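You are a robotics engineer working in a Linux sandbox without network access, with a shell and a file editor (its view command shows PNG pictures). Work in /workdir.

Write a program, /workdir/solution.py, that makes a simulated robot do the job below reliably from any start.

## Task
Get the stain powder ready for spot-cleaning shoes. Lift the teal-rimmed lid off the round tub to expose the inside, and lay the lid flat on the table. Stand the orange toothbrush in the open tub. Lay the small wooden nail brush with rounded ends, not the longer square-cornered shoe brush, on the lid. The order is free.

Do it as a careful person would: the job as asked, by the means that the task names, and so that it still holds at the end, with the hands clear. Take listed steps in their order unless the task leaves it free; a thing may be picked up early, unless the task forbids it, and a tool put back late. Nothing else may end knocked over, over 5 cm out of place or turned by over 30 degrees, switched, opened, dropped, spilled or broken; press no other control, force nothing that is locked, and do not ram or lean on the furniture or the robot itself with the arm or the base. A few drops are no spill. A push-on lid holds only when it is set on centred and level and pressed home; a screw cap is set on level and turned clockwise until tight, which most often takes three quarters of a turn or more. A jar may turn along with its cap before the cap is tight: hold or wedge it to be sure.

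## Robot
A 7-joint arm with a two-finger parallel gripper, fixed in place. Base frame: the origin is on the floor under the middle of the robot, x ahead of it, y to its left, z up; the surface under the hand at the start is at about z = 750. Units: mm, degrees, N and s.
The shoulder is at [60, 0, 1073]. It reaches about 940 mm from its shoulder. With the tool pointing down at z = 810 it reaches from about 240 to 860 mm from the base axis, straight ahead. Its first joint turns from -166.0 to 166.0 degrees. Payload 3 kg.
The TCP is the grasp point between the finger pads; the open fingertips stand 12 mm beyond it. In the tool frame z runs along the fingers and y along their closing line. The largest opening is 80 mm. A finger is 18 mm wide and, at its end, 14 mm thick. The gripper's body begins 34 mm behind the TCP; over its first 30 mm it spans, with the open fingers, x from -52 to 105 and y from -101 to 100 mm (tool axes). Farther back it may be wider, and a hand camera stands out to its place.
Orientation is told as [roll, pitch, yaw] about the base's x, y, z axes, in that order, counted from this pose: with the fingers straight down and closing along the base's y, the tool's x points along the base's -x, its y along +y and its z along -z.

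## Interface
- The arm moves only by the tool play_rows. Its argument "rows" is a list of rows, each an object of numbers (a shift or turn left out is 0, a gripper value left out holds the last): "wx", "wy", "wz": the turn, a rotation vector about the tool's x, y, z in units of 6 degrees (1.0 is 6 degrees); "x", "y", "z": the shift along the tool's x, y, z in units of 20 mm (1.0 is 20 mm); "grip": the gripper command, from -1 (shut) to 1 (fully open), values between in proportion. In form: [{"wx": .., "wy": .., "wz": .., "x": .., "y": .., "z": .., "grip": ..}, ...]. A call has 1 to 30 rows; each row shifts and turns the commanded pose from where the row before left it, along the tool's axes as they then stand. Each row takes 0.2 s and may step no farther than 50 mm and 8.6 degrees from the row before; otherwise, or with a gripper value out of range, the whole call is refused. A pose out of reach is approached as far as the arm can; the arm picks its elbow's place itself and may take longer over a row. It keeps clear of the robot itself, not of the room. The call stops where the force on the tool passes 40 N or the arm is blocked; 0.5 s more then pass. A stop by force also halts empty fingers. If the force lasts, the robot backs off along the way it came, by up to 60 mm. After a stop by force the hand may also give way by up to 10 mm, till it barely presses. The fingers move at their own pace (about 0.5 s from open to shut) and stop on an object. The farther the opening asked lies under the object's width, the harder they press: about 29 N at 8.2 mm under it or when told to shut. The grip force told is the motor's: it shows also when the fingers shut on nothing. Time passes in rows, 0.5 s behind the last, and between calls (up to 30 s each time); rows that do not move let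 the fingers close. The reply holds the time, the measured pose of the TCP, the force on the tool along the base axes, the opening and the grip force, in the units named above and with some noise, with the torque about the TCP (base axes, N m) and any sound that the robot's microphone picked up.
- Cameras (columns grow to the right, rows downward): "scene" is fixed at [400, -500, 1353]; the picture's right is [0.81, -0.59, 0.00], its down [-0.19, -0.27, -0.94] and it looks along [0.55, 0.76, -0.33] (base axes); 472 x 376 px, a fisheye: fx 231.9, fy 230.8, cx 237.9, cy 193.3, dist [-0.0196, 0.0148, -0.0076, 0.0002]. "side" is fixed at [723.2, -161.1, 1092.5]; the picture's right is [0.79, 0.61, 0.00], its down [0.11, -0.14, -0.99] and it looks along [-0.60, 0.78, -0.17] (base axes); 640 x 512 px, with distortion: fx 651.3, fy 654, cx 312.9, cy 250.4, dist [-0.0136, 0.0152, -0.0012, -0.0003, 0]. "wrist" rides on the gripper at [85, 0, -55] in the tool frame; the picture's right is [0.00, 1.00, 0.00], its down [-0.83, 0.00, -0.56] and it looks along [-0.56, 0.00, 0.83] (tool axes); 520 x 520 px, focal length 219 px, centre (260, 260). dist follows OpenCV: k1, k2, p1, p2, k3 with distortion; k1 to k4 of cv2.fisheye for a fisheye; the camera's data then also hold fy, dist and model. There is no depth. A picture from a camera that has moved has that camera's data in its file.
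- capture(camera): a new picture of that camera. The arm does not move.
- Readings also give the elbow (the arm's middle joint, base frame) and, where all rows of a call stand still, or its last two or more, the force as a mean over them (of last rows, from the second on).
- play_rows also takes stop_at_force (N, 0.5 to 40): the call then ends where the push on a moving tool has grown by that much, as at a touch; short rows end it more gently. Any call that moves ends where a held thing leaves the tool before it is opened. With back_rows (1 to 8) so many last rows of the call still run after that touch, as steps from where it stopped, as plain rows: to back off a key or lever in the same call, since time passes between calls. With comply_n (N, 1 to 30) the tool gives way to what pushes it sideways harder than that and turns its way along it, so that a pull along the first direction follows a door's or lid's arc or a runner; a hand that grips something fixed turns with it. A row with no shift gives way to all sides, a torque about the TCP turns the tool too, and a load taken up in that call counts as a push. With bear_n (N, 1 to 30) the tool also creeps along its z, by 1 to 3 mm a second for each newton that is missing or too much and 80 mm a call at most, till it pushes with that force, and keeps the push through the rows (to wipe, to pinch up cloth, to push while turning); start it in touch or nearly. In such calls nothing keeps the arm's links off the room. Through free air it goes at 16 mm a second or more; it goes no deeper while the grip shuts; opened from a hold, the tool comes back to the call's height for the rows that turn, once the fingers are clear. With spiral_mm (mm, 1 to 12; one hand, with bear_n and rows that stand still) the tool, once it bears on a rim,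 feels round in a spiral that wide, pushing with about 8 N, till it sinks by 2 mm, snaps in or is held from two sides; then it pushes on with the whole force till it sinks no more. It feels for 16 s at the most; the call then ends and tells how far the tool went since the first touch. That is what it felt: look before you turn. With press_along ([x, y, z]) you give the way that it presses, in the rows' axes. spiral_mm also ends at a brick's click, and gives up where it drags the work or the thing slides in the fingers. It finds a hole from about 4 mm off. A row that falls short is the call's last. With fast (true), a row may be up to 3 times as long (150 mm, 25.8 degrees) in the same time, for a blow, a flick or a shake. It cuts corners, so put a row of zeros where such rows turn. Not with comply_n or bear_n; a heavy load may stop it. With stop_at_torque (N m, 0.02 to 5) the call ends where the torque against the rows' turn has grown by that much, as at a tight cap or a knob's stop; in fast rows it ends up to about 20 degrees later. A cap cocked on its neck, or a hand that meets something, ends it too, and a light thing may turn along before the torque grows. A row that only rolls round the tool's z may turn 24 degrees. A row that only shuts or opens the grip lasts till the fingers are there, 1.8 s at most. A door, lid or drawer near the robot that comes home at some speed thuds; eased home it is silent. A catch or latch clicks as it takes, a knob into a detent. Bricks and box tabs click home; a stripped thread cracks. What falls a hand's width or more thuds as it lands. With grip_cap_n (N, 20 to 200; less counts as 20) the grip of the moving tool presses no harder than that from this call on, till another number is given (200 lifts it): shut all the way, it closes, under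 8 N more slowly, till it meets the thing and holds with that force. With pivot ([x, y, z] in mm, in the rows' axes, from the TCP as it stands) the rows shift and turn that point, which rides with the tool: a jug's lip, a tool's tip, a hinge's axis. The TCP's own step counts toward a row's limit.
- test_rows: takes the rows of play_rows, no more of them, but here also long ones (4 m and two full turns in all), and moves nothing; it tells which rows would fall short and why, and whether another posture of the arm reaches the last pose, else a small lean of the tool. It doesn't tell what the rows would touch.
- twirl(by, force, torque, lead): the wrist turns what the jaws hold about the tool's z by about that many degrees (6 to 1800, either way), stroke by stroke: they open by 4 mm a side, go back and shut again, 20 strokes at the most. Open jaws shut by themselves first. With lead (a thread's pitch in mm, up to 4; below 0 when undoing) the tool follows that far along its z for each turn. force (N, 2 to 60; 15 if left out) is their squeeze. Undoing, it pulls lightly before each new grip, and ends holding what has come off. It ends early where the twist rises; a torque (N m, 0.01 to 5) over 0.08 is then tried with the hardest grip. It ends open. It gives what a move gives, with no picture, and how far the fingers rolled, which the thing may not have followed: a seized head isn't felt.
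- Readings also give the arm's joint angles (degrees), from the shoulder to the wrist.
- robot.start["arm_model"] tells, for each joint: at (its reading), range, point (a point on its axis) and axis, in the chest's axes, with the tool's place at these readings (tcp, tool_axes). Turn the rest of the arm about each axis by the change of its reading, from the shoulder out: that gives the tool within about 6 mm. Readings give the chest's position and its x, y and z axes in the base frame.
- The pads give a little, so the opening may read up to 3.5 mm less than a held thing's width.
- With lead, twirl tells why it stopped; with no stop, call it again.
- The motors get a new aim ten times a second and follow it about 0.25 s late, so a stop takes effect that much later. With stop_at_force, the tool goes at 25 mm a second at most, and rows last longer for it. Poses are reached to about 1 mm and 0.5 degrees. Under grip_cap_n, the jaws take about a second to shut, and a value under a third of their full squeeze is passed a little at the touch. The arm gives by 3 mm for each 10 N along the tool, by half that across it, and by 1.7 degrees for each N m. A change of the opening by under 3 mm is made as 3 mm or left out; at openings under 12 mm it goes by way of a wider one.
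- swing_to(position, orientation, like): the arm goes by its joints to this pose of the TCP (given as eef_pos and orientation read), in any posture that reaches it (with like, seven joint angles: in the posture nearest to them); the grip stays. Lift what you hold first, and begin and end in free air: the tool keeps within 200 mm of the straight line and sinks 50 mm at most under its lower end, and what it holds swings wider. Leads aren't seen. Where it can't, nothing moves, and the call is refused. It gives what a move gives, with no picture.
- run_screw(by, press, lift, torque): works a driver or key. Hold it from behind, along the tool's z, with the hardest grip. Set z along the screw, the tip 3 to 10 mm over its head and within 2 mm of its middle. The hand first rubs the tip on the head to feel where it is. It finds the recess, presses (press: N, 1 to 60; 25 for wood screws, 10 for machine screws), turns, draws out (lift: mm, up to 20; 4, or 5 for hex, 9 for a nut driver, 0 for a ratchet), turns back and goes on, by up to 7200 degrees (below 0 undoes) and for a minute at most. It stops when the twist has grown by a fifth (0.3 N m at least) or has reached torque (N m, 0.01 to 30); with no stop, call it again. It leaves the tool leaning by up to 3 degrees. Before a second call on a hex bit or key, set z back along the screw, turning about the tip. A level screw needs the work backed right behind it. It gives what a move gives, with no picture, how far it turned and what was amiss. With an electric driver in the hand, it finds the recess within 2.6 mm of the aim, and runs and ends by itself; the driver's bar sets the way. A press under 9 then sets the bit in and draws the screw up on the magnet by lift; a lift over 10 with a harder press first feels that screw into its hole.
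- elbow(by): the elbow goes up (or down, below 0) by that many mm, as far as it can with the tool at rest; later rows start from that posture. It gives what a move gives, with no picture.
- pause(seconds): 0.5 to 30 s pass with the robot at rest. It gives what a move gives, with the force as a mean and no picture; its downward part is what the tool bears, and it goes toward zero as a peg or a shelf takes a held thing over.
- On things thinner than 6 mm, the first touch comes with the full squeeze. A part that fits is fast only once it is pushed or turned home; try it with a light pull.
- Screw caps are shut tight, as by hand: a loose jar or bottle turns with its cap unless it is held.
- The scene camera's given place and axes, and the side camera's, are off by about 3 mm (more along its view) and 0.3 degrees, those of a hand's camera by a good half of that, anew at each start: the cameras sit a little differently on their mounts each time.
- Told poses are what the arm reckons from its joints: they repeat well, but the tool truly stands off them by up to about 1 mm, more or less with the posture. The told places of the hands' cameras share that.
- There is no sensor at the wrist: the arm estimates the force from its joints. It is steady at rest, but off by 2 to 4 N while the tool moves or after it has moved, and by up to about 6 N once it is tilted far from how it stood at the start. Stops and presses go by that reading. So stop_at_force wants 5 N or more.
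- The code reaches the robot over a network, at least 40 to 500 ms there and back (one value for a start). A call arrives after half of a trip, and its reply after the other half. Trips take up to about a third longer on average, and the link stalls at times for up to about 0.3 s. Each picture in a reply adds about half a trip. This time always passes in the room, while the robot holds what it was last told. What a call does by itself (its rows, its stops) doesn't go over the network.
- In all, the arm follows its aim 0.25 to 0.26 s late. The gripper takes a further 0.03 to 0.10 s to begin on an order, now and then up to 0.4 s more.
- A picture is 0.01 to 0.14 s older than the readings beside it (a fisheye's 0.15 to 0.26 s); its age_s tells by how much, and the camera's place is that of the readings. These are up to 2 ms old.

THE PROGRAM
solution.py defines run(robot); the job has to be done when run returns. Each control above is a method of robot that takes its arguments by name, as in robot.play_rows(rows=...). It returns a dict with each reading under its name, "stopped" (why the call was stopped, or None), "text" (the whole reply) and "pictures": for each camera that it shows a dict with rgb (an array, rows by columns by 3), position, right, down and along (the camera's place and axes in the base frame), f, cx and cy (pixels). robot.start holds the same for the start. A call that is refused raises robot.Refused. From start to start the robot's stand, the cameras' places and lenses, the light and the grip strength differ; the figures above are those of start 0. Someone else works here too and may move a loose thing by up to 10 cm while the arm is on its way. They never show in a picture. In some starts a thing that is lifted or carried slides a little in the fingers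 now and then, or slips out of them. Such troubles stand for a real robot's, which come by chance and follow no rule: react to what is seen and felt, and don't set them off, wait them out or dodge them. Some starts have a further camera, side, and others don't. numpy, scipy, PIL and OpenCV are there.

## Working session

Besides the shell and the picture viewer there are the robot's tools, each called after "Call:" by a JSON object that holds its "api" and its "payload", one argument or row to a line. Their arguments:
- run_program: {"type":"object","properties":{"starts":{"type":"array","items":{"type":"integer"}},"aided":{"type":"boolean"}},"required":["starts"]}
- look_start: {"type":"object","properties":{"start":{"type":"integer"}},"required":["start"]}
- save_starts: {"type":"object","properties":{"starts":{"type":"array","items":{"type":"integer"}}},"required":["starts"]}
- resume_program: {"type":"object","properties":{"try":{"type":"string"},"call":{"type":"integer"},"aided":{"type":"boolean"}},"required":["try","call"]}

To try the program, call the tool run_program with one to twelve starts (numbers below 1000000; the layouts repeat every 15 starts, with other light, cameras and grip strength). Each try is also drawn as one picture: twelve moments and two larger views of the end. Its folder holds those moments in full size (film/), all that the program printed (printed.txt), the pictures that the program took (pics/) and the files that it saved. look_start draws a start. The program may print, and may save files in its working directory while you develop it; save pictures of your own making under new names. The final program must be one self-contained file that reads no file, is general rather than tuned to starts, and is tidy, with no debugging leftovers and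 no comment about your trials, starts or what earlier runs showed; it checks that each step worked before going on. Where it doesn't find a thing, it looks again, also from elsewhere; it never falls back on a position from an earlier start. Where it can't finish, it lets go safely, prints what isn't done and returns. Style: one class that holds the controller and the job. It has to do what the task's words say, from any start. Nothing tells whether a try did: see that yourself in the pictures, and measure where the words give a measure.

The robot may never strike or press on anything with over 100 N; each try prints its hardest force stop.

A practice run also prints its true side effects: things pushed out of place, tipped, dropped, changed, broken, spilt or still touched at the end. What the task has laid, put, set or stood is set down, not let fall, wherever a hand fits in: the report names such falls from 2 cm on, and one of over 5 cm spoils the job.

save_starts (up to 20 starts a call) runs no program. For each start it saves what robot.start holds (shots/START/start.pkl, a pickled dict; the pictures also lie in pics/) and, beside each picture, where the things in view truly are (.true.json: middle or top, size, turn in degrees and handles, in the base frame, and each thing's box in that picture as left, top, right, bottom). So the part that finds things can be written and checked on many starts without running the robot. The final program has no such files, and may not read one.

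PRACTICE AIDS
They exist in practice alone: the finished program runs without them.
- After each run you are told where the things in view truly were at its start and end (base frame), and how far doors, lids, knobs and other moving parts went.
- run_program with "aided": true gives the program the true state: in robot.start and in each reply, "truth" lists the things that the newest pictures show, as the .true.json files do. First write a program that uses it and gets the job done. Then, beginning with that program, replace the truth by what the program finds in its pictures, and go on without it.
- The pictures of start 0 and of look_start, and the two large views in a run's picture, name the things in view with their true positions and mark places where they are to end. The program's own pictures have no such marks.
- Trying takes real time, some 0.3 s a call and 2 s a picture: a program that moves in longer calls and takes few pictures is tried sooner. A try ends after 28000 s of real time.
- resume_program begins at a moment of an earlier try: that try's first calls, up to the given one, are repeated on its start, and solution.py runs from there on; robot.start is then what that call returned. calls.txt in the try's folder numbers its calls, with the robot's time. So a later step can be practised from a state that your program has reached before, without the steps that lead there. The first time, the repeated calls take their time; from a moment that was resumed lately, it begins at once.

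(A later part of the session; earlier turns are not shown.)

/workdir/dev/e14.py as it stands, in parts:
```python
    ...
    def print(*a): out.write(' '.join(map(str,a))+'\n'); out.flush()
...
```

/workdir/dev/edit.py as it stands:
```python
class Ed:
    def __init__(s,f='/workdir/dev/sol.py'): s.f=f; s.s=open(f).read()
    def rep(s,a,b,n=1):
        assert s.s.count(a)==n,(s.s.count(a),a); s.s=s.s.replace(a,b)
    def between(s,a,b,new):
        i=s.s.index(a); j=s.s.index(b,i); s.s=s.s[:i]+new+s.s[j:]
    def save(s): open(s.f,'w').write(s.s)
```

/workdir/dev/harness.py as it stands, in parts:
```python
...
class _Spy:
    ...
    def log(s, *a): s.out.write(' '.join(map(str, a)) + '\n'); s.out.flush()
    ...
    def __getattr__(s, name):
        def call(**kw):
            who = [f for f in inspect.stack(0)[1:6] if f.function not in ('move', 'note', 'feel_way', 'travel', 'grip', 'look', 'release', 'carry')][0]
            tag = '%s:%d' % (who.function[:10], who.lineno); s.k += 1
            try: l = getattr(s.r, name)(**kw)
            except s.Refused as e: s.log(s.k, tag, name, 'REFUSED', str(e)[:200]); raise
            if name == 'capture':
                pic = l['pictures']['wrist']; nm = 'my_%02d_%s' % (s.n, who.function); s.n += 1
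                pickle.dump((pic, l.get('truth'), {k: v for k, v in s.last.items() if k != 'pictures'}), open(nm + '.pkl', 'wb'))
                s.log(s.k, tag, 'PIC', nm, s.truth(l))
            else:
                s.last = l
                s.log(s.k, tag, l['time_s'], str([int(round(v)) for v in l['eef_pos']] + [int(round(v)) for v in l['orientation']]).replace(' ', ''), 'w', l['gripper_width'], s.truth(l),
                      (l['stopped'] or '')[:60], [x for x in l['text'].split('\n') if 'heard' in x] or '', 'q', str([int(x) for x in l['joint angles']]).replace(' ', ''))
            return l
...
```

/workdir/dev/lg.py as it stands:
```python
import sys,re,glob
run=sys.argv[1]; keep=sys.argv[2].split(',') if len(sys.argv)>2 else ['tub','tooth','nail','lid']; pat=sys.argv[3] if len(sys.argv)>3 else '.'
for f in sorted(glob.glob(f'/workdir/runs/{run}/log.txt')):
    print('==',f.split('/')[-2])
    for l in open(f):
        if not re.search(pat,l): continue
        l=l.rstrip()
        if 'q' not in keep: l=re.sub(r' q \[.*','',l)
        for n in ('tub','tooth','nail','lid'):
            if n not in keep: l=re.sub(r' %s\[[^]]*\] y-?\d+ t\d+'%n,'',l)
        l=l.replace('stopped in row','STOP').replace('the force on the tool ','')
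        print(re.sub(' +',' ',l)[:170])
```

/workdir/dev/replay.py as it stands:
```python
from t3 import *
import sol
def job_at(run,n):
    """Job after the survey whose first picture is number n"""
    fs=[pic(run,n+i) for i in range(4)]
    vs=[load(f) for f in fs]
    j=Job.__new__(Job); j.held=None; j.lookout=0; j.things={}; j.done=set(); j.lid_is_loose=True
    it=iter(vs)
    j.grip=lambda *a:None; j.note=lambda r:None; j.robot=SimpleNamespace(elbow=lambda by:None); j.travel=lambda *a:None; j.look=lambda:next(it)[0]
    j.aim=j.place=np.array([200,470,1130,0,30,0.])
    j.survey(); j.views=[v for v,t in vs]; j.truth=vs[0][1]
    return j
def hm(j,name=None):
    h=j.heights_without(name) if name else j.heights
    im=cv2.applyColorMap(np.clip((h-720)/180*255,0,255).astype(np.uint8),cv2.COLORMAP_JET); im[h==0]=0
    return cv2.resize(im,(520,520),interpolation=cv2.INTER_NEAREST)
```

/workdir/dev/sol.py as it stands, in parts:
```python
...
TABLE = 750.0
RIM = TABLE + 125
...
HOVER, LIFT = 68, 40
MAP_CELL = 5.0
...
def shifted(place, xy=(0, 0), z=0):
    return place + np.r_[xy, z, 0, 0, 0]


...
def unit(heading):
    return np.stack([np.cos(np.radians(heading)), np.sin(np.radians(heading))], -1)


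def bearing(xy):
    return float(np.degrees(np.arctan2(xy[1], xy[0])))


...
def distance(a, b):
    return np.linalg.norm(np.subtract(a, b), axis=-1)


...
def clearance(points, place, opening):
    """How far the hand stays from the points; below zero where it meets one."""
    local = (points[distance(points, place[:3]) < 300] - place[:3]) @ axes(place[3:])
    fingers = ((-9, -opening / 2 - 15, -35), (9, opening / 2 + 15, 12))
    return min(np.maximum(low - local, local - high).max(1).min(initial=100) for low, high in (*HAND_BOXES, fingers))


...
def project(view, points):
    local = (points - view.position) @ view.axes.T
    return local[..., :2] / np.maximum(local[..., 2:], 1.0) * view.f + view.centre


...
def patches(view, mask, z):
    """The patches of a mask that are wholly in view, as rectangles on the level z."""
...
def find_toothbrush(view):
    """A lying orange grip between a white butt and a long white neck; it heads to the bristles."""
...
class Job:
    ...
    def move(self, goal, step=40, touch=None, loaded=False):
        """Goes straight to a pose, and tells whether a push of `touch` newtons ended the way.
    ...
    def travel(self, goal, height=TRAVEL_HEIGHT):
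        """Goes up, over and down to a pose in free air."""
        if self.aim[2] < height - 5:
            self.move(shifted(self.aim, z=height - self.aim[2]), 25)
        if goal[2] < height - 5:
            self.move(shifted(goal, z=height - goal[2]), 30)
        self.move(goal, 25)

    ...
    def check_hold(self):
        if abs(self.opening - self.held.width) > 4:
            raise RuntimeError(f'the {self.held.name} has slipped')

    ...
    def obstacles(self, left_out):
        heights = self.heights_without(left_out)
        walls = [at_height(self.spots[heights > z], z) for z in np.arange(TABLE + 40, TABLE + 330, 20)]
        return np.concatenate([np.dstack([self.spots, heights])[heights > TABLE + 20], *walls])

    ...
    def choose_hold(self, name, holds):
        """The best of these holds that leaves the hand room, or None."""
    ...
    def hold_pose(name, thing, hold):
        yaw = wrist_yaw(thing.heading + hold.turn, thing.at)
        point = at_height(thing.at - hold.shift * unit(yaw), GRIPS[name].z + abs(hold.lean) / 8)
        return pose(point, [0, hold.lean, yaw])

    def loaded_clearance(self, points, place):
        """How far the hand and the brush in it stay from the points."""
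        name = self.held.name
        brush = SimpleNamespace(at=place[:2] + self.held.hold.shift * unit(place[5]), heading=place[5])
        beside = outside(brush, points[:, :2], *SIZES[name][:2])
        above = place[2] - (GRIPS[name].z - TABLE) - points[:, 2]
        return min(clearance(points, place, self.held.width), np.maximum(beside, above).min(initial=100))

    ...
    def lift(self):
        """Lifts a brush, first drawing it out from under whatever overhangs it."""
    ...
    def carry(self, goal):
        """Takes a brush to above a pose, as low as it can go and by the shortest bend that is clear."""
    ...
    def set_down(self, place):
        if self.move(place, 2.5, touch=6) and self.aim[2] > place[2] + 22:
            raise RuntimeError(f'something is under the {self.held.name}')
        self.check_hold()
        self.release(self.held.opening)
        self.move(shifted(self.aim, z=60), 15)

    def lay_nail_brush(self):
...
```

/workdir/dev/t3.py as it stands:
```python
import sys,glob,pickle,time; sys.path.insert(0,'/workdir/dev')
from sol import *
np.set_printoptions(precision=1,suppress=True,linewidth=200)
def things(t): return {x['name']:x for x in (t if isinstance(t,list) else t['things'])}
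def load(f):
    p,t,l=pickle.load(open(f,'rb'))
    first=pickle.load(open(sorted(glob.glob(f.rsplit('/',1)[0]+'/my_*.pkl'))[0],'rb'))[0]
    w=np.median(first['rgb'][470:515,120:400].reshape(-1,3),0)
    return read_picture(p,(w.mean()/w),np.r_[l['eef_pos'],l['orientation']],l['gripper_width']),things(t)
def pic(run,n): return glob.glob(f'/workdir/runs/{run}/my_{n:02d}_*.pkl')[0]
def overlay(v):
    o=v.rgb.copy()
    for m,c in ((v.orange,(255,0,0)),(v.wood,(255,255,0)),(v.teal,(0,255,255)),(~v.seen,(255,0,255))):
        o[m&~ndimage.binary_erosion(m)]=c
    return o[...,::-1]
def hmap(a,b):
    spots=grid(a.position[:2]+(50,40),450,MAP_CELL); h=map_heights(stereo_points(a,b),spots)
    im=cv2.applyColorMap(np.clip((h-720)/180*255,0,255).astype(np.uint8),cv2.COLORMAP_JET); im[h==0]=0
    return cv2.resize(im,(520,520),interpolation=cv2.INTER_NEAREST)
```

```bash
cd /workdir/dev && cat > e.py <<'EOF'
from edit import Ed
e=Ed()
e.rep("""        way = goal - self.aim
        count =""","""        way = goal - self.aim
        if abs(way).max() < 0.3:
            return False
        count =""")
e.rep("""            raise RuntimeError(f'something is under the {self.held.name}')
        self.check_hold()
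""","""            raise RuntimeError(f'something is under the {self.held.name}')
""")
e.rep("""        place = max(places, key=lambda option: clearance(points, shifted(option, z=LIFT), hold.opening).clip(max=55)
                    - abs(option[5] - self.aim[5]) / 10)
""","""        place = max(places, key=lambda option: min(clearance(points, option, 60), 55) - abs(option[5] - self.aim[5]) / 10)
""")
e.save()
EOF
python e.py && cat > a.py <<'EOF'
from replay import *
import sol
sol.lid_lies_at=lambda *a:True
for run,n in (('036_start3',10),('036_start1',17),('036_start2',5),('036_start7',5),('036_start15',5),('037_start8',25),('037_start8',32),('037_start6',44),('037_start6',34),('037_start9',5),('037_start10',5),('037_start0',5),('037_start4',5)):
    j=job_at(run,n); print(run,{k:(v.at.round().tolist(),round(getattr(v,'heading',0))) for k,v in j.things.items()},j.done)
    del j.travel
    def mv(goal,*a,**k):
        if abs(goal-j.aim).max()>0.3: print('     ',goal.round(),end='')
        j.aim=goal; return False
    j.move=mv; j.check_hold=lambda:None; j.look=lambda:None; j.set_down=lambda p:None
    def pick(name,holds):
        h=j.choose_hold(name,holds); print('  ',h)
        if not h: raise RuntimeError
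        j.aim=j.hold_pose(name,j.things[name],h); j.held=SimpleNamespace(name=name,hold=h,origin=j.aim,opening=h.opening,width=35.5); j.lift()
    j.pick_up=pick
    t=time.time()
    try: j.lay_nail_brush()
    except RuntimeError as e: print('ERR',e)
    print('  t',round(time.time()-t,1))
EOF
python a.py | sed 's/\. / /g; s/\.\]/]/g; s/  */ /g'
```

```text
036_start3 {'tub': ([178.0, 571.0], 0), 'lid': ([103.0, 432.0], 0), 'nail brush': ([389.0, 500.0], 2), 'toothbrush': ([381.0, 447.0], -2)} {'lid'}
 Hold(turn=0, shift=0, lean=0, opening=48)
 [389 500 813 0 0 2] [389 500 863 0 0 2] [246 466 863 0 0 2] [103 432 863 0 0 2] [103 432 813 0 0 2] t 3.6
036_start1 {'tub': ([173.0, 520.0], 0), 'lid': ([85.0, 386.0], 0), 'nail brush': ([301.0, 451.0], 1), 'toothbrush': ([379.0, 394.0], -3)} {'lid'}
 Hold(turn=180, shift=0, lean=0, opening=48)
 [301 451 813 0 0 181] [301 451 863 0 0 181] [213 418 863 0 0 182] [ 85 386 863 0 0 183] [ 85 386 813 0 0 183] t 2.3
036_start2 {'tub': ([117.0, 572.0], 0), 'lid': ([19.0, 448.0], 0), 'nail brush': ([305.0, 578.0], 2), 'toothbrush': ([324.0, 447.0], -1)} {'lid'}
 Hold(turn=0, shift=0, lean=0, opening=60)
 [305 578 813 0 0 2] [305 578 863 0 0 2] [162 473 863 0 0 7] [ 19 448 863 0 0 13] [ 19 448 813 0 0 13] t 2.0
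036_start7 {'tub': ([176.0, 520.0], 0), 'lid': ([86.0, 385.0], 0), 'nail brush': ([361.0, 527.0], 1), 'toothbrush': ([380.0, 395.0], -2)} {'lid'}
 Hold(turn=0, shift=0, lean=0, opening=60)
 [361 527 813 0 0 1] [361 527 863 0 0 1] [223 416 863 0 0 2] [ 86 385 863 0 0 2] [ 86 385 813 0 0 2] t 2.2
036_start15 {'tub': ([180.0, 571.0], 0), 'lid': ([75.0, 444.0], 0), 'nail brush': ([360.0, 578.0], 2), 'toothbrush': ([381.0, 449.0], -2)} {'lid'}
 Hold(turn=0, shift=0, lean=0, opening=60)
 [360 578 813 0 0 2] [360 578 863 0 0 2] [217 471 863 0 0 4] [ 75 444 863 0 0 5] [ 75 444 813 0 0 5] t 2.0
037_start8 {'tub': ([114.0, 576.0], 0), 'lid': ([35.0, 448.0], 0), 'nail brush': ([349.0, 619.0], 4)} {'toothbrush', 'lid'}
 Hold(turn=0, shift=25, lean=-15, opening=60)
 [324 617 779 0 -15 4] [300 617 779 0 -15 4] [300 617 815 0 -15 4] [ 300 617 1010 0 -15 4] [ 11 444 1010 0 -15 10] [ 11 444 815 0 -15 10] t 6.5
037_start8 {'tub': ([114.0, 575.0], 0), 'lid': ([35.0, 448.0], 0), 'nail brush': ([349.0, 621.0], 5)} {'toothbrush', 'lid'}
 Hold(turn=0, shift=25, lean=-15, opening=60)
 [324 619 779 0 -15 5] [300 619 779 0 -15 5] [300 619 815 0 -15 5] [300 619 945 0 -15 5] [255 451 945 0 -15 58] [ 11 444 945 0 -15 11] [ 11 444 815 0 -15 11] t 6.0
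037_start6 {'tub': ([175.0, 571.0], 0), 'lid': ([71.0, 446.0], 0)} {'toothbrush', 'lid'}
ERR the nail brush is not in sight
 t 0.0
037_start6 {'tub': ([175.0, 571.0], 0), 'lid': ([71.0, 446.0], 0), 'nail brush': ([345.0, 658.0], 10)} {'toothbrush', 'lid'}
 Hold(turn=0, shift=0, lean=-15, opening=60)
 [345 658 779 0 -15 10] [354 650 779 0 -15 10] [354 650 815 0 -15 10] [ 354 650 1010 0 -15 10] [ 71 446 1010 0 -15 6] [ 71 446 815 0 -15 6] t 4.9
037_start9 {'tub': ([130.0, 571.0], 0), 'lid': ([57.0, 428.0], 0), 'nail brush': ([313.0, 578.0], 1), 'toothbrush': ([332.0, 446.0], -2)} {'lid'}
 Hold(turn=0, shift=0, lean=0, opening=60)
 [313 578 813 0 0 1] [313 578 863 0 0 1] [165 463 863 0 0 4] [ 57 428 863 0 0 7] [ 57 428 813 0 0 7] t 2.3
037_start10 {'tub': ([124.0, 571.0], 0), 'lid': ([44.0, 444.0], 0), 'nail brush': ([310.0, 579.0], 1), 'toothbrush': ([330.0, 448.0], -1)} {'lid'}
 Hold(turn=0, shift=0, lean=0, opening=60)
 [310 579 813 0 0 1] [310 579 863 0 0 1] [177 472 863 0 0 5] [ 44 444 863 0 0 9] [ 44 444 813 0 0 9] t 1.9
037_start0 {'tub': ([173.0, 572.0], 0), 'lid': ([99.0, 430.0], 0), 'nail brush': ([358.0, 580.0], 1), 'toothbrush': ([379.0, 450.0], 0)} {'lid'}
 Hold(turn=0, shift=0, lean=0, opening=60)
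 [358 580 813 0 0 1] [358 580 863 0 0 1] [228 485 863 0 0 2] [ 99 430 863 0 0 2] [ 99 430 813 0 0 2] t 2.1
037_start4 {'tub': ([169.0, 523.0], 0), 'lid': ([51.0, 402.0], 0), 'nail brush': ([356.0, 529.0], 0), 'toothbrush': ([376.0, 397.0], -2)} {'lid'}
 Hold(turn=0, shift=0, lean=0, opening=60)
 [356 529 813 0 0 0] [356 529 863 0 0 0] [223 426 863 0 0 4] [ 51 402 863 0 0 8] [ 51 402 813 0 0 8] t 2.3
```

```bash
cd /workdir/dev && cat > e.py <<'EOF'
from edit import Ed
e=Ed()
e.between("    def move(self","        for before, after in zip(path",'''    def move(self, goal, step=40, touch=None, loaded=False):
        """Goes straight to a pose, in rows of at most `step`."""
        way = goal - self.aim
        count = int(max(np.ceil(np.linalg.norm(way[:3]) / step), np.ceil(abs(way[3:]).sum() / 8)))
        return abs(way).max() > 0.3 and self.follow(np.linspace(self.aim, goal, count + 1), touch, loaded)

    def follow(self, path, touch=None, loaded=False):
        """Goes along poses that begin at the aim, and tells whether a push of `touch` newtons ended the way.

        A loaded tool stands off its aim, so there the readings don't correct it.
        """
        rows = []
''')
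e.rep("for first in range(0, count, 30):","for first in range(0, len(rows), 30):")
e.rep("aim = path[min(first + 30, count)]","aim = path[min(first + 30, len(rows))]")
e.between("    def carry(","    def set_down(",'''    def carry(self, goal):
        """Takes a lifted brush to above a pose, as low as it can go and on the flattest arc that is clear."""
        points, start = self.obstacles(self.held.name), self.aim
        goal = np.r_[goal[:2], start[2], goal[3:]]
        margin = min(12, *(self.loaded_clearance(points, place) - 2 for place in (start, goal)))
        across = unit(bearing(goal - start) + 90)
        bows = [np.r_[out * across, 0, 0, 0, turn] for out in range(-180, 181, 12) for turn in (0, 30, -30, 60)]
        shares = np.linspace(0, 1, 9 + int(distance(start, goal) / 12))[:, None]
        for rise, bow in product((0, 50, 130), sorted(bows, key=lambda bow: distance(bow[:2], 0) + abs(bow[5]) / 4)):
            path = shifted(start, z=rise) + shares * (goal - start) + np.sin(np.pi * shares) * bow
            if (abs(np.diff(path[:, 5])).max() < 8.5
                    and all(self.loaded_clearance(points, place) > max(margin, 3) for place in path[1:-1])):
                self.move(path[0], 20)
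                self.follow(np.r_[[self.aim], path[1:]])
                self.move(goal, 20)
                break
        else:
            self.travel(goal)
        self.check_hold()

''')
e.save()
EOF
python e.py && sed -i "s/j.move=mv;/j.move=mv; j.follow=lambda p:(print('  PATH',len(p),p[[len(p)\/\/3,2*len(p)\/\/3]].round().tolist(),'miny',p[:,1].min().round(),end=''),setattr(j,'aim',p[-1]));/; s/('037_start6',44),//" a.py && python a.py | sed 's/\. / /g; s/\.\]/]/g; s/\.0//g; s/  */ /g'
```

```text
036_start3 {'tub': ([178, 571], 0), 'lid': ([103, 432], 0), 'nail brush': ([389, 500], 2), 'toothbrush': ([381, 447], -2)} {'lid'}
 Hold(turn=0, shift=0, lean=0, opening=48)
 [389 500 813 0 0 2] PATH 33 [[298, 445, 813, 0, 0, 55], [200, 424, 813, 0, 0, 52]] miny 424 t 0.6
036_start1 {'tub': ([173, 520], 0), 'lid': ([85, 386], 0), 'nail brush': ([301, 451], 1), 'toothbrush': ([379, 394], -3)} {'lid'}
 Hold(turn=180, shift=0, lean=0, opening=48)
 [301 451 813 0 0 181] PATH 27 [[260, 316, 813, 0, 0, 208], [183, 302, 813, 0, 0, 207]] miny 290 t 0.9
036_start2 {'tub': ([117, 572], 0), 'lid': ([19, 448], 0), 'nail brush': ([305, 578], 2), 'toothbrush': ([324, 447], -1)} {'lid'}
 Hold(turn=0, shift=0, lean=0, opening=60)
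 [305 578 813 0 0 2] PATH 35 [[250, 452, 813, 0, 0, 56], [150, 406, 813, 0, 0, 60]] miny 406 t 0.7
036_start7 {'tub': ([176, 520], 0), 'lid': ([86, 385], 0), 'nail brush': ([361, 527], 1), 'toothbrush': ([380, 395], -2)} {'lid'}
 Hold(turn=0, shift=0, lean=0, opening=60)
 [361 527 813 0 0 1] PATH 34 [[312, 396, 813, 0, 0, 53], [221, 349, 813, 0, 0, 54]] miny 349 t 0.9
036_start15 {'tub': ([180, 571], 0), 'lid': ([75, 444], 0), 'nail brush': ([360, 578], 2), 'toothbrush': ([381, 449], -2)} {'lid'}
 Hold(turn=0, shift=0, lean=0, opening=60)
 [360 578 813 0 0 2] PATH 35 [[311, 443, 813, 0, 0, 54], [210, 395, 813, 0, 0, 55]] miny 394 t 0.5
037_start8 {'tub': ([114, 576], 0), 'lid': ([35, 448], 0), 'nail brush': ([349, 619], 4)} {'lid', 'toothbrush'}
 Hold(turn=0, shift=25, lean=-15, opening=60)
 [324 617 779 0 -15 4] [300 617 779 0 -15 4] [300 617 815 0 -15 4] [300 617 945 0 -15 4] PATH 37 [[241, 497, 945, 0, -15, 58], [145, 439, 945, 0, -15, 60]] miny 436 [ 11 444 815 0 -15 10] t 1.4
037_start8 {'tub': ([114, 575], 0), 'lid': ([35, 448], 0), 'nail brush': ([349, 621], 5)} {'lid', 'toothbrush'}
 Hold(turn=0, shift=25, lean=-15, opening=60)
 [324 619 779 0 -15 5] [300 619 779 0 -15 5] [300 619 815 0 -15 5] PATH 37 [[284, 427, 815, 0, -15, -19], [188, 369, 815, 0, -15, -17]] miny 367 t 0.6
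037_start6 {'tub': ([175, 571], 0), 'lid': ([71, 446], 0), 'nail brush': ([345, 658], 10)} {'lid', 'toothbrush'}
 Hold(turn=0, shift=0, lean=-15, opening=60)
 [345 658 779 0 -15 10] [354 650 779 0 -15 10] [354 650 815 0 -15 10] [354 650 945 0 -15 10] PATH 38 [[345, 467, 945, 0, -15, 34], [246, 396, 945, 0, -15, 33]] miny 396 [ 71 446 815 0 -15 6] t 1.2
037_start9 {'tub': ([130, 571], 0), 'lid': ([57, 428], 0), 'nail brush': ([313, 578], 1), 'toothbrush': ([332, 446], -2)} {'lid'}
 Hold(turn=0, shift=0, lean=0, opening=60)
 [313 578 813 0 0 1] PATH 33 [[268, 454, 813, 0, 0, 56], [177, 406, 813, 0, 0, 55]] miny 406 t 0.7
037_start10 {'tub': ([124, 571], 0), 'lid': ([44, 444], 0), 'nail brush': ([310, 579], 1), 'toothbrush': ([330, 448], -1)} {'lid'}
 Hold(turn=0, shift=0, lean=0, opening=60)
 [310 579 813 0 0 1] PATH 33 [[261, 448, 813, 0, 0, 57], [167, 406, 813, 0, 0, 57]] miny 406 t 0.8
037_start0 {'tub': ([173, 572], 0), 'lid': ([99, 430], 0), 'nail brush': ([358, 580], 1), 'toothbrush': ([379, 450], 0)} {'lid'}
 Hold(turn=0, shift=0, lean=0, opening=60)
 [358 580 813 0 0 1] PATH 33 [[306, 464, 813, 0, 0, 54], [215, 416, 813, 0, 0, 52]] miny 416 t 0.7
037_start4 {'tub': ([169, 523], 0), 'lid': ([51, 402], 0), 'nail brush': ([356, 529], 0), 'toothbrush': ([376, 397], -2)} {'lid'}
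 Hold(turn=0, shift=0, lean=0, opening=60)
 [356 529 813 0 0 0] PATH 36 [[292, 388, 813, 0, 0, 56], [185, 350, 813, 0, 0, 56]] miny 347 t 0.8
```

```bash
cd /workdir/dev && cat > e.py <<'EOF'
from edit import Ed
e=Ed()
e.between("    def carry(","    def set_down(",'''    def carry(self, goal):
        """Takes a lifted brush to above a pose, as low as it can go and on the flattest arc that is clear.

        The arc keeps away from the table's edge, so that a brush that slips stays on the table.
        """
        points, start = self.obstacles(self.held.name), self.aim
        goal = np.r_[goal[:2], start[2], goal[3:]]
        inland = ndimage.distance_transform_edt(ndimage.binary_fill_holes(self.heights > TABLE - 25)) * MAP_CELL
        margin = np.clip(min(self.loaded_clearance(points, place) for place in (start, goal)) - 2, 3, 12)

        def is_clear(path):
            edge = self.read_map(inland, path[:, :2])
            return (edge.min() >= min(60, edge[0], edge[-1]) and abs(np.diff(path[:, 5])).max() < 8.5
                    and all(self.loaded_clearance(points, place) > margin for place in path[1:-1]))

        across = unit(bearing(goal - start) + 90)
        bows = [np.r_[out * across, 0, 0, 0, turn] for out in range(-180, 181, 12) for turn in (0, 30, -30, 55, 80)]
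        bows.sort(key=lambda bow: distance(bow[:2], 0) + abs(bow[5]) / 4)
        shares = np.linspace(0, 1, 12 + int(distance(start, goal) / 12))[:, None]
        paths = (shifted(start, z=rise) + shares * (goal - start) + np.sin(np.pi * shares) * bow
                 for rise, bow in product((0, 50, 130), bows))
        path = next(filter(is_clear, paths), None)
        if path is None:
            self.travel(goal)
        else:
            self.move(path[0], 20)
            self.follow(np.r_[[self.aim], path[1:]])
            self.move(goal, 20)
        self.check_hold()

''')
e.rep("""    def heights_without(""","""    def read_map(self, layer, xy):
        return ndimage.map_coordinates(layer, (xy - self.spots[0, 0]).T / MAP_CELL, order=0)

    def heights_without(""")
e.rep("""            cells = (spot + np.linspace(-95, 95, 9)[:, None] * unit(laid.heading) - self.spots[0, 0]) / MAP_CELL
""","""            line = spot + np.linspace(-95, 95, 9)[:, None] * unit(laid.heading)
""")
e.rep("ndimage.map_coordinates(room, cells.T, order=0).min() > 30","self.read_map(room, line).min() > 30")
e.save()
EOF
python e.py && python a.py | sed 's/\. / /g; s/\.\]/]/g; s/\.0//g; s/  */ /g' | grep PATH
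```

```text
 [389 500 813 0 0 2] PATH 36 [[296, 456, 813, 0, 0, 72], [198, 434, 813, 0, 0, 68]] miny 431 t 0.7
 [301 451 813 0 0 181] [301 451 863 0 0 181] PATH 30 [[226, 428, 863, 0, 0, 182], [152, 406, 863, 0, 0, 182]] miny 386 [ 85 386 813 0 0 183] t 0.7
 [305 578 813 0 0 2] PATH 38 [[250, 452, 813, 0, 0, 52], [150, 406, 813, 0, 0, 56]] miny 406 t 1.2
 [361 527 813 0 0 1] PATH 37 [[312, 396, 813, 0, 0, 49], [221, 349, 813, 0, 0, 49]] miny 349 t 0.8
 [360 578 813 0 0 2] PATH 38 [[311, 442, 813, 0, 0, 50], [211, 395, 813, 0, 0, 51]] miny 394 t 0.7
 [324 617 779 0 -15 4] [300 617 779 0 -15 4] [300 617 815 0 -15 4] [300 617 945 0 -15 4] PATH 40 [[235, 506, 945, 0, -15, 76], [139, 448, 945, 0, -15, 78]] miny 442 [ 11 444 815 0 -15 10] t 1.4
 [324 619 779 0 -15 5] [300 619 779 0 -15 5] [300 619 815 0 -15 5] [300 619 945 0 -15 5] PATH 40 [[241, 498, 945, 0, -15, 54], [145, 440, 945, 0, -15, 56]] miny 436 [ 11 444 815 0 -15 11] t 1.5
 [345 658 779 0 -15 10] [354 650 779 0 -15 10] [354 650 815 0 -15 10] [354 650 945 0 -15 10] PATH 41 [[333, 484, 945, 0, -15, 77], [234, 412, 945, 0, -15, 76]] miny 412 [ 71 446 815 0 -15 6] t 1.5
 [313 578 813 0 0 1] PATH 36 [[268, 454, 813, 0, 0, 51], [178, 406, 813, 0, 0, 51]] miny 406 t 1.2
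 [310 579 813 0 0 1] PATH 36 [[262, 448, 813, 0, 0, 52], [168, 406, 813, 0, 0, 53]] miny 406 t 0.9
 [358 580 813 0 0 1] PATH 36 [[306, 464, 813, 0, 0, 72], [216, 416, 813, 0, 0, 69]] miny 416 t 1
 [356 529 813 0 0 0] PATH 39 [[292, 388, 813, 0, 0, 29], [186, 350, 813, 0, 0, 31]] miny 347 t 0.9
```

```bash
cd /workdir/dev && cat > e.py <<'EOF'
from edit import Ed
e=Ed()
e.rep("abs(np.diff(path[:, 5])).max() < 8.5","abs(np.diff(path[:, 5])).max() < 7.5")
e.rep("np.linspace(0, 1, 12 + int(distance(start, goal) / 12))","np.linspace(0, 1, 14 + int(distance(start, goal) / 12))")
e.save()
h=Ed('/workdir/dev/harness.py'); h.rep("'release', 'carry')","'release', 'follow')"); h.rep("inspect.stack(0)[1:6]","inspect.stack(0)[1:8]"); h.save()
EOF
python e.py; cd ..; cat dev/sol.py dev/harness.py > solution.py; sed -n 183,192p runs/037_start8/calls.txt | cut -c1-120
```

```text
183 252.6 s play_rows
184 254.3 s play_rows
185 255.6 s play_rows
186 257.4 s play_rows
187 260.2 s play_rows
188 260.3 s capture
189 261.5 s play_rows
190 261.6 s capture
191 262.8 s play_rows
192 262.9 s capture
```

Call:
{"api": "resume_program", "payload": {
  "try": "037_start8",
  "call": 188,
  "aided": true
}}

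```text
start 8: the program ran to its end; ended at 465 s after 168 calls; force stops 0; side effects: scrubber handle was changed; nail brush was dropped, not set down; nail brush was let fall 7 cm into its place; picture: runs/038_start8/film.png
truly, at the start (base frame, mm): stain powder tub middle [130.0, 570.0, 813.0], turned 0.0 degrees; toothbrush middle [330.0, 450.0, 758.0], turned 0.0 degrees; nail brush middle [310.0, 580.0, 767.0], turned 0.0 degrees; lid middle [130.0, 570.0, 874.0], turned 0.0 degrees; front box flap middle [-235.0, 630.0, 954.0], turned to 0.1 degrees (shut -245.0, open 0.0); tan sandal middle [-123.0, 809.0, 971.0], turned 71.0 degrees; red trainer middle [-238.0, 854.0, 943.0], turned 76.0 degrees; navy deck shoe middle [-345.0, 772.0, 879.0], turned -85.0 degrees; right box flap middle [-46.0, 844.0, 955.0], turned to 0.1 degrees (shut -255.0, open 0.0); cardboard box middle [-237.0, 836.0, 894.0], turned 0.0 degrees; black trainer middle [-278.0, 877.0, 1009.0], turned 78.0 degrees
truly, at the end (base frame, mm): stain powder tub middle [118.0, 574.0, 813.0], turned -1.0 degrees; toothbrush middle [90.0, 589.0, 847.0], turned -27.0 degrees; nail brush middle [355.0, 696.0, 767.0], turned -56.0 degrees; lid middle [40.0, 447.0, 755.0], turned -2.0 degrees; shoe rack middle [331.0, 896.0, 1148.0], turned 0.0 degrees; scrubber handle middle [437.0, 660.0, 792.0], turned to 5.7 degrees (shut 0.0, open 80.0); black trainer middle [253.0, 924.0, 1282.0], turned 0.0 degrees; black boot middle [463.0, 895.0, 1296.0], turned 93.0 degrees; cream charging lead middle [502.0, 795.0, 850.0]; white scrubber middle [463.0, 733.0, 778.0], turned 70.0 degrees
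truly, parts that move: front box flap turns from -245 (shut) to 0 (open) degrees: 0.1 at the start, 0.1 to 0.1 on the way, 0.1 at the end; right box flap turns from -255 (shut) to 0 (open) degrees: 0.1 at the start, 0.1 to 0.1 on the way, 0.1 at the end; scrubber handle turns from 0 (shut) to 80 (open) degrees: 14.9 at the start, 5.7 to 14.9 on the way, 5.7 at the end
Trouble: the nail brush is no longer where it was
Trouble: the hand has no room at the nail brush
Trouble: the nail brush is no longer where it was
Trouble: the nail brush is no longer where it was
Trouble: the nail brush is no longer where it was
Trouble: the hand has no room at the nail brush
Trouble: the hand has no room at the nail brush
Trouble: the toothbrush is not in sight
Trouble: the hand has no room at the nail brush
Trouble: the toothbrush is not in sight
Trouble: the hand has no room at the nail brush
Trouble: the nail brush is no longer where it was
Done: the lid lies on the table.
NOT done: it is not seen that the nail brush lies on the lid.
Done: the toothbrush stands in the tub.
```

```bash
cd /workdir && python dev/lg.py '038_start8' q '.' | sed -n 1,42p | cut -c1-130; cd dev; ls ../runs/038_start8/ | grep hover | tr '\n' ' '; cat > b.py <<'EOF'
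from replay import *
fs=sorted(glob.glob('/workdir/runs/038_start8/my_*hover*.pkl'))[:6]
ims=[]
for f in fs:
    v,t=load(f); ims.append(overlay(v)); print(f[-20:],[(p.at.round().tolist(),round(p.heading),round(p.length),round(p.width),round(p.area)) for p in patches(v,v.wood,TABLE+28)])
while len(ims)<6: ims.append(ims[0]*0)
cv2.imwrite('/tmp/o.png',np.vstack([np.hstack(ims[:3]),np.hstack(ims[3:])]))
EOF
python b.py
```

```text
== 038_start8
1 swing_to_w:399 262.0 [330,450,1110,0,34,0] w 80.0 q [46,7,2,103,24,92,45]
2 survey:427 262.8 [330,450,1110,0,34,0] w 80.0 q [46,7,2,103,24,92,45]
3 survey:430 264.6 [236,425,1154,0,8,0] w 80.0 q [51,-16,11,123,10,76,59]
4 survey:432 265.6 [237,425,1154,0,8,0] w 80.0 q [51,-16,11,123,10,76,60]
5 survey:433 PIC my_00_survey 
6 survey:430 266.9 [236,476,1155,0,8,0] w 80.0 q [52,-8,13,114,9,76,63]
7 survey:433 PIC my_01_survey 
8 survey:430 268.2 [236,510,1154,0,8,0] w 80.0 q [52,-2,15,108,8,76,66]
9 survey:433 PIC my_02_survey 
10 survey:430 269.9 [206,470,1130,0,30,0] w 80.0 q [50,-4,11,115,27,84,55]
11 survey:433 PIC my_03_survey 
12 hover_over:658 272.0 [206,470,1130,0,30,0] w 59.9 q [50,-4,11,115,27,84,55]
13 hover_over:660 276.7 [346,677,1012,0,0,126] w 59.9 q [52,39,21,72,-14,70,-52]
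14 hover_over:660 278.7 [346,678,842,0,0,126] w 59.9 q [53,50,18,78,-18,53,-49]
15 hover_over:663 PIC my_04_hover_over 
PRINT Trouble: the nail brush is no longer where it was
16 recover:415 280.6 [345,678,877,0,0,126] w 59.9 q [52,47,19,78,-17,56,-50]
17 survey:427 281.7 [345,678,878,0,0,126] w 80.0 q [52,47,19,78,-17,56,-50]
18 survey:430 283.5 [345,678,1011,0,0,126] w 80.0 q [51,39,22,72,-14,70,-51]
19 survey:430 287.7 [237,424,1154,0,8,0] w 80.0 q [50,-16,12,123,11,76,59]
20 survey:432 288.7 [237,425,1154,0,8,0] w 80.0 q [50,-16,12,123,11,76,59]
21 survey:433 PIC my_05_survey 
22 survey:430 290.0 [236,475,1155,0,8,0] w 80.0 q [51,-8,14,114,10,76,63]
23 survey:433 PIC my_06_survey 
24 survey:430 291.3 [236,510,1155,0,8,0] w 80.0 q [51,-2,16,108,8,76,65]
25 survey:433 PIC my_07_survey 
26 survey:430 292.8 [206,470,1131,1,30,0] w 80.0 q [49,-4,12,115,27,84,55]
27 survey:433 PIC my_08_survey 
PRINT Trouble: the hand has no room at the nail brush
28 recover:415 295.4 [221,470,1162,0,30,0] w 80.0 q [48,-3,12,110,26,89,56]
29 survey:427 296.3 [221,470,1162,0,30,0] w 80.0 q [48,-3,12,110,26,89,56]
30 survey:430 297.7 [307,486,1155,0,8,0] w 80.0 q [47,0,13,106,7,78,58]
31 survey:432 298.7 [306,486,1155,0,8,0] w 80.0 q [47,0,13,106,7,78,58]
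32 survey:433 PIC my_09_survey 
33 survey:430 300.0 [307,535,1155,0,8,0] w 80.0 q [48,7,14,96,5,80,62]
34 survey:433 PIC my_10_survey 
35 survey:430 301.3 [307,570,1155,0,8,0] w 80.0 q [50,13,15,88,3,81,65]
36 survey:433 PIC my_11_survey 
37 survey:430 302.8 [276,530,1131,0,30,0] w 80.0 q [44,11,16,95,22,88,57]
38 survey:433 PIC my_12_survey 
39 hover_over:658 304.9 [277,530,1131,0,30,0] w 59.9 q [44,11,16,95,22,88,57]
my_04_hover_over.pkl my_13_hover_over.pkl my_18_hover_over.pkl my_23_hover_over.pkl my_52_hover_over.pkl my_04_hover_over.pkl [([357.0, 681.0], -46, 91, 37, 1080)]
my_13_hover_over.pkl [([357.0, 682.0], -45, 91, 37, 1044)]
my_18_hover_over.pkl [([358.0, 681.0], -45, 93, 36, 1060)]
my_23_hover_over.pkl [([357.0, 682.0], -45, 92, 37, 1110)]
my_52_hover_over.pkl [([357.0, 681.0], -45, 91, 37, 1067)]
```

View /tmp/o.png

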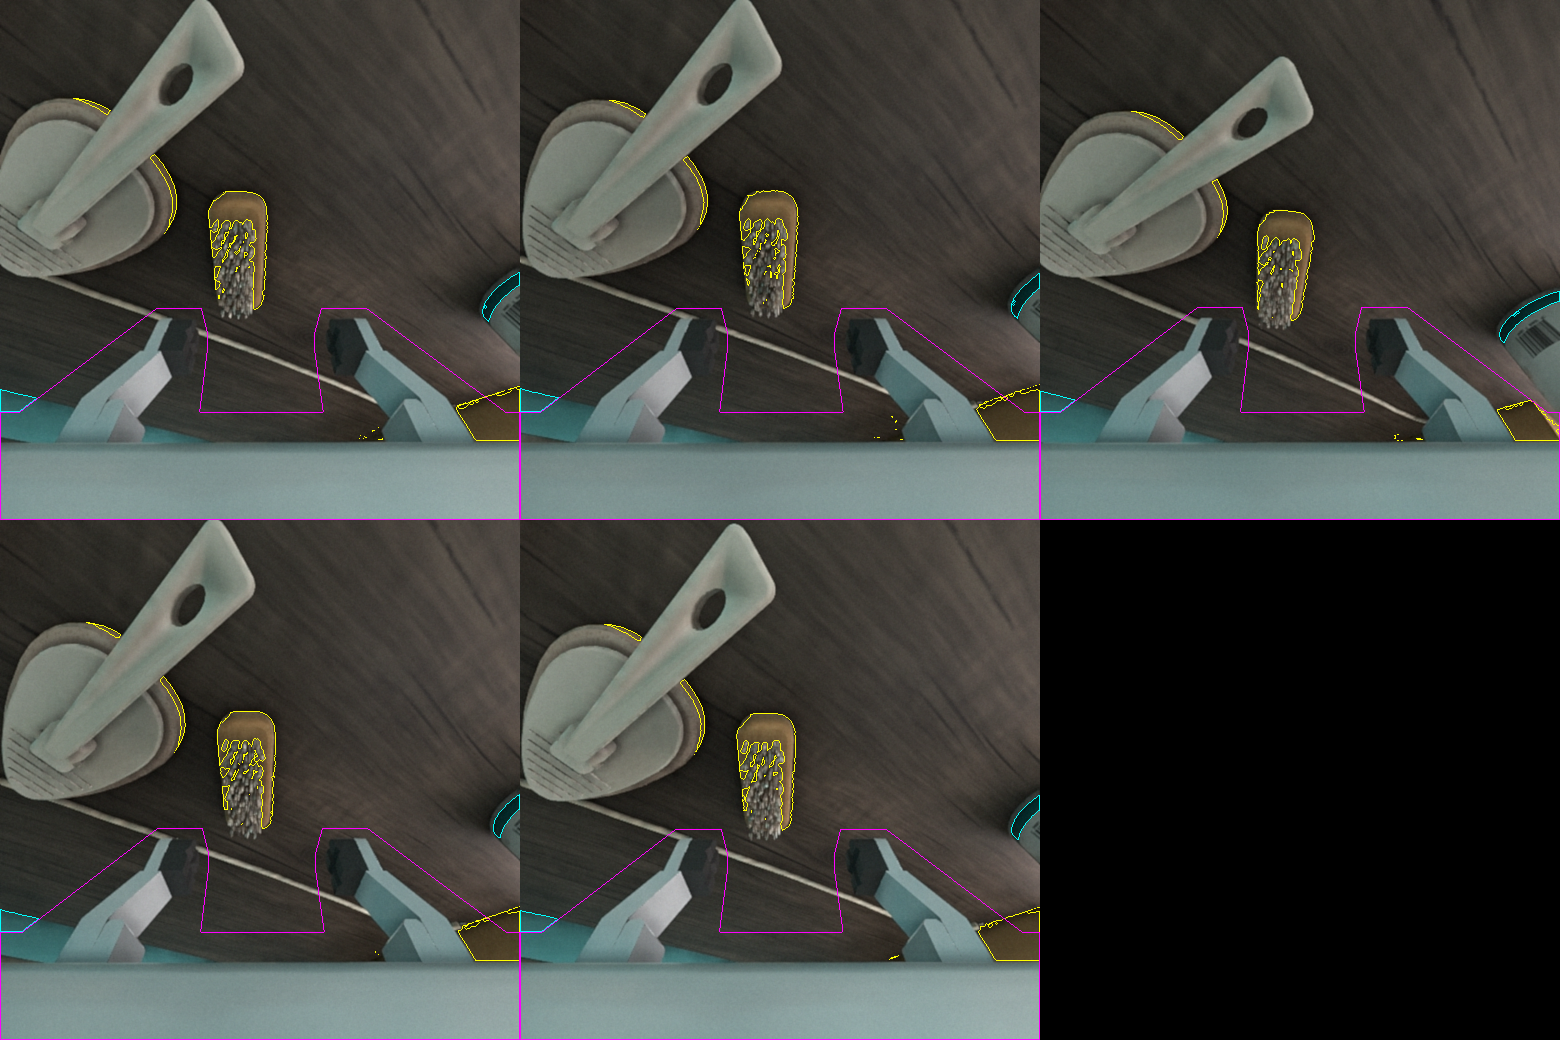

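```bash
cd /workdir/dev && cat > b.py <<'EOF'
from replay import *
fs=sorted(glob.glob('/workdir/runs/038_start8/my_*hover*.pkl'))[::2]+[pic('038_start8',n) for n in (1,10,26)]
ims=[]
for f in fs:
    v,t=load(f)
    def blur(x,s): return cv2.GaussianBlur(x,(0,0),s)
    lv=np.log(v.value+0.02)
    rough=blur(abs(lv-blur(lv,2)),2.0)
    m=v.wood|(cv2.morphologyEx((rough>0.05).astype(np.uint8),cv2.MORPH_OPEN,np.ones((9,9),np.uint8))>0)
    c=project(v,np.array([355,696,767.])).astype(int)
    o=v.rgb[...,::-1].copy(); o[m&~ndimage.binary_erosion(m)]=(0,255,255)
    r=cv2.cvtColor(np.clip(rough*2000,0,255).astype(np.uint8),cv2.COLOR_GRAY2BGR)
    ims.append(np.vstack([cv2.resize(np.pad(x,((90,90),(90,90),(0,0)))[c[1]:c[1]+180,c[0]:c[0]+180],(270,270),interpolation=0) for x in (o,r)]))
    print(f[-20:],[(p.at.round().tolist(),round(p.heading),round(p.length),round(p.width),round(p.area)) for p in patches(v,m,TABLE+28) if distance(p.at,(355,696))<50])
cv2.imwrite('/tmp/o.png',np.hstack(ims))
EOF
python b.py
```

```text
my_04_hover_over.pkl [([353.0, 694.0], -58, 119, 43, 4162)]
my_18_hover_over.pkl []
my_52_hover_over.pkl [([354.0, 693.0], -58, 118, 43, 4055)]
rt8/my_01_survey.pkl [([387.0, 685.0], -36, 188, 135, 12923)]
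rt8/my_10_survey.pkl [([388.0, 684.0], -38, 185, 125, 11312)]
rt8/my_26_survey.pkl [([392.0, 686.0], -42, 189, 129, 11856)]
```

View /tmp/o.png

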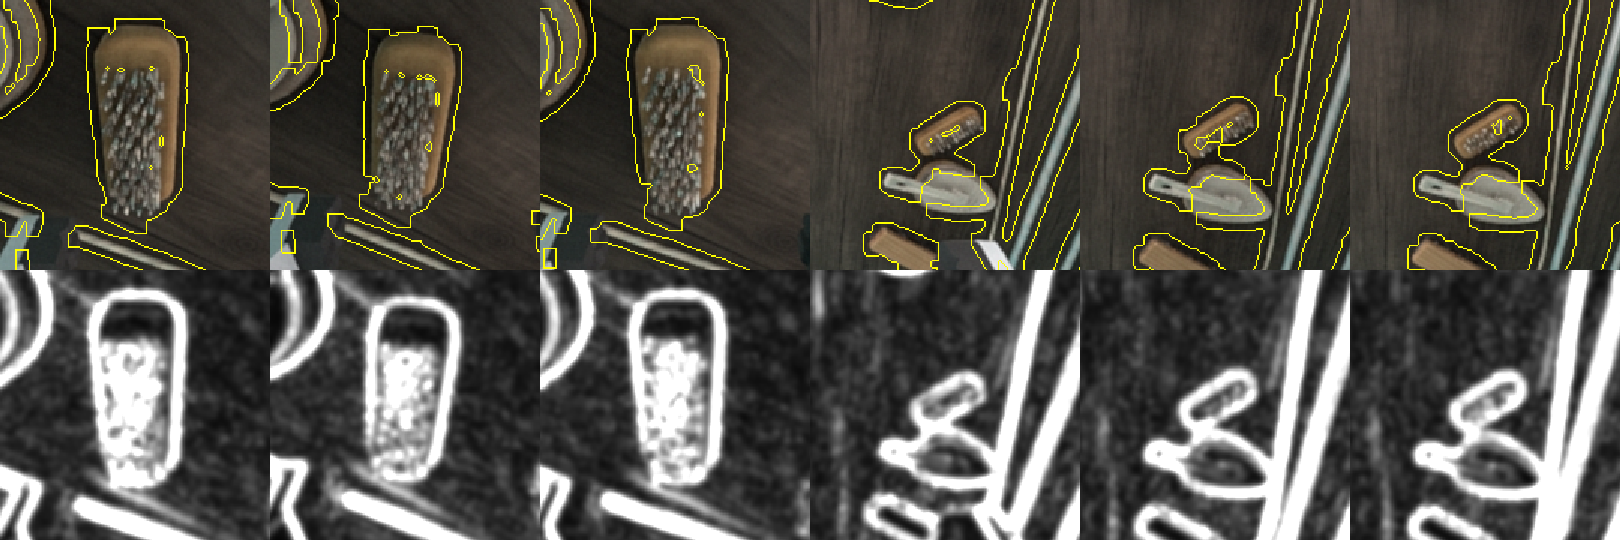

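```bash
cd /workdir/dev && cat > e.py <<'EOF'
from edit import Ed
e=Ed()
e.between("def find_nail_brush(","def find_toothbrush(",'''def with_bristles(view):
    """The wood together with the speckled patches that adjoin it."""
    def blurred(layer):
        return cv2.GaussianBlur(layer, (0, 0), 2)

    light = np.log(view.value + 0.02)
    speckled = (blurred(abs(light - blurred(light))) > 0.04) & (blurred(light) > np.median(light[view.seen]) + 0.1)
    return ndimage.binary_propagation(view.wood, mask=ndimage.binary_opening(view.wood | speckled, iterations=3))


def find_nail_brush(view):
    """The wooden back that is about 95 by 36 mm; the shoe brush is far longer.

    From near by, the bristles of an upturned brush break up the wood, so there they count as its part.
    """
    masks = [with_bristles(view), view.wood] if view.position[2] < RIM + 60 else [view.wood]
    fitting = [back for mask in masks for back in patches(view, mask, TABLE + 28)
               if 80 < back.length < 118 and 14 < back.width < 56 and back.area > 1200]
    return min(fitting, key=lambda back: abs(back.length - 95) + abs(back.area - 3200) / 60, default=None)


''')
e.save()
EOF
python e.py; cat > b.py <<'EOF'
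from replay import *
fs=sorted(glob.glob('/workdir/runs/038_start8/my_*hover*.pkl'))+sorted(glob.glob('/workdir/runs/037_start[0-6]/my_*pick_up*.pkl'))
ims=[]
def d(p): return (p.at-tr).round().tolist(),round((p.heading-t['nail brush']['yaw']+90)%180-90),round(p.length),round(p.width),round(p.area)
for f in fs:
    v,t=load(f)
    if 'nail brush' not in t or v.position[2]<860: continue
    tr=np.array(t['nail brush']['centre'][:2])
    if distance(tr,v.position[:2])>120: continue
    m=with_bristles(v)
    c=project(v,np.array(t['nail brush']['centre'])).astype(int)
    o=v.rgb[...,::-1].copy(); o[m&~ndimage.binary_erosion(m)]=(0,255,255)
    ims.append(cv2.resize(np.pad(o,((90,90),(90,90),(0,0)))[c[1]:c[1]+180,c[0]:c[0]+180],(200,200),interpolation=0))
    s=find_nail_brush(v)
    print(f[14:-12],[[d(p) for p in patches(v,mm,TABLE+28) if distance(p.at,tr)<30] for mm in (m,v.wood)],s and d(s)[:2])
cv2.imwrite('/tmp/o.png',np.hstack(ims[:8]))
EOF
python b.py | sed 's/\.0//g'
```

```text
038_start8/my_04_ho [[([1, -7], -1, 102, 36, 2931)], [([2, -15], 10, 91, 37, 1080)]] ([1, -7], -1)
038_start8/my_13_ho [[([2, -7], 1, 101, 35, 2978)], [([2, -14], 11, 91, 37, 1044)]] ([2, -7], 1)
038_start8/my_18_ho [[([3, -8], 0, 103, 35, 2996)], [([3, -15], 11, 93, 36, 1060)]] ([3, -8], 0)
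038_start8/my_23_ho [[([2, -7], 0, 101, 36, 2713)], [([2, -14], 11, 92, 37, 1110)]] ([2, -7], 0)
038_start8/my_52_ho [[([2, -8], 1, 101, 35, 3062)], [([2, -15], 11, 91, 37, 1067)]] ([2, -8], 1)
037_start0/my_09 [[([0, -1], 0, 102, 38, 3625)], [([0, -1], 0, 102, 38, 3531)]] ([0, -1], 0)
037_start0/my_10 [[([0, -0], 0, 102, 39, 3603)], [([0, -0], 0, 102, 39, 3502)]] ([0, -0], 0)
037_start1/my_09 [[([2, -1], 0, 106, 39, 3809)], [([2, -1], 0, 105, 39, 3691)]] ([2, -1], 0)
037_start1/my_10 [[([2, -1], 0, 105, 39, 3797)], [([1, -1], 0, 103, 39, 3647)]] ([1, -1], 0)
037_start3/my_09 [[([2, -1], 0, 101, 38, 3481)], [([0, -1], 0, 99, 38, 3334)]] ([0, -1], 0)
037_start3/my_10 [[([2, -1], 0, 101, 38, 3488)], [([0, -1], 0, 98, 37, 3322)]] ([0, -1], 0)
037_start4/my_09 [[([-2, -0], -1, 104, 39, 3689)], [([-3, -0], 0, 103, 38, 3563)]] ([-3, -0], 0)
037_start4/my_10 [[([-2, -0], -1, 103, 39, 3672)], [([-3, -0], 0, 102, 38, 3570)]] ([-3, -0], 0)
037_start4/my_22 [[([-2, -1], -1, 104, 39, 3683)], [([-2, -1], 0, 104, 39, 3593)]] ([-2, -1], 0)
037_start4/my_23 [[([-2, -1], -1, 103, 39, 3677)], [([-2, -1], 0, 103, 39, 3601)]] ([-2, -1], 0)
037_start5/my_09 [[], []] None
037_start5/my_22 [[([-0, -0], 0, 99, 37, 3392)], [([-0, -0], 0, 99, 37, 3327)]] ([-0, -0], 0)
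037_start5/my_23 [[([-0, 0], 0, 99, 37, 3361)], [([-0, 0], 0, 99, 37, 3279)]] ([-0, 0], 0)
037_start6/my_09 [[], []] None
037_start6/my_38 [[([4, -1], 0, 109, 40, 3925)], [([4, -1], 1, 109, 39, 3812)]] ([4, -1], 1)
037_start6/my_39 [[([4, -1], 0, 108, 40, 3875)], [([4, -1], 0, 107, 39, 3776)]] ([4, -1], 0)
037_start6/my_49 [[([2, -1], 0, 106, 39, 3777)], [([2, -1], 0, 106, 39, 3757)]] ([2, -1], 0)
037_start6/my_50 [[([3, -1], 0, 106, 39, 3786)], [([3, -1], 0, 106, 39, 3752)]] ([3, -1], 0)
```

View /tmp/o.png

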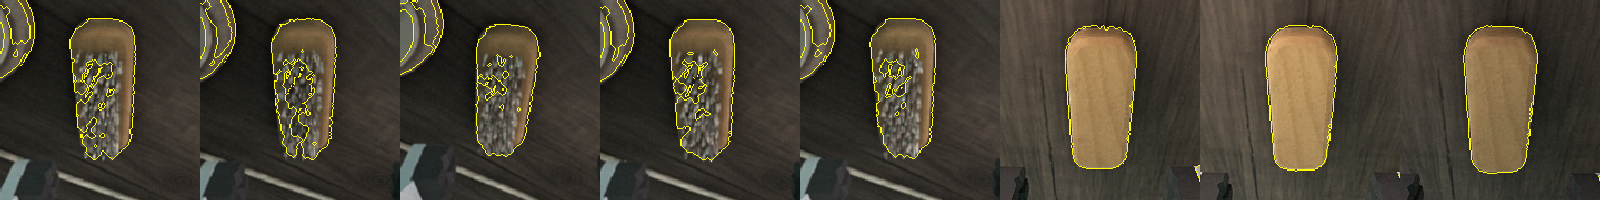

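```bash
cd /workdir; cat dev/sol.py dev/harness.py > solution.py
```

```text
(no output)
```

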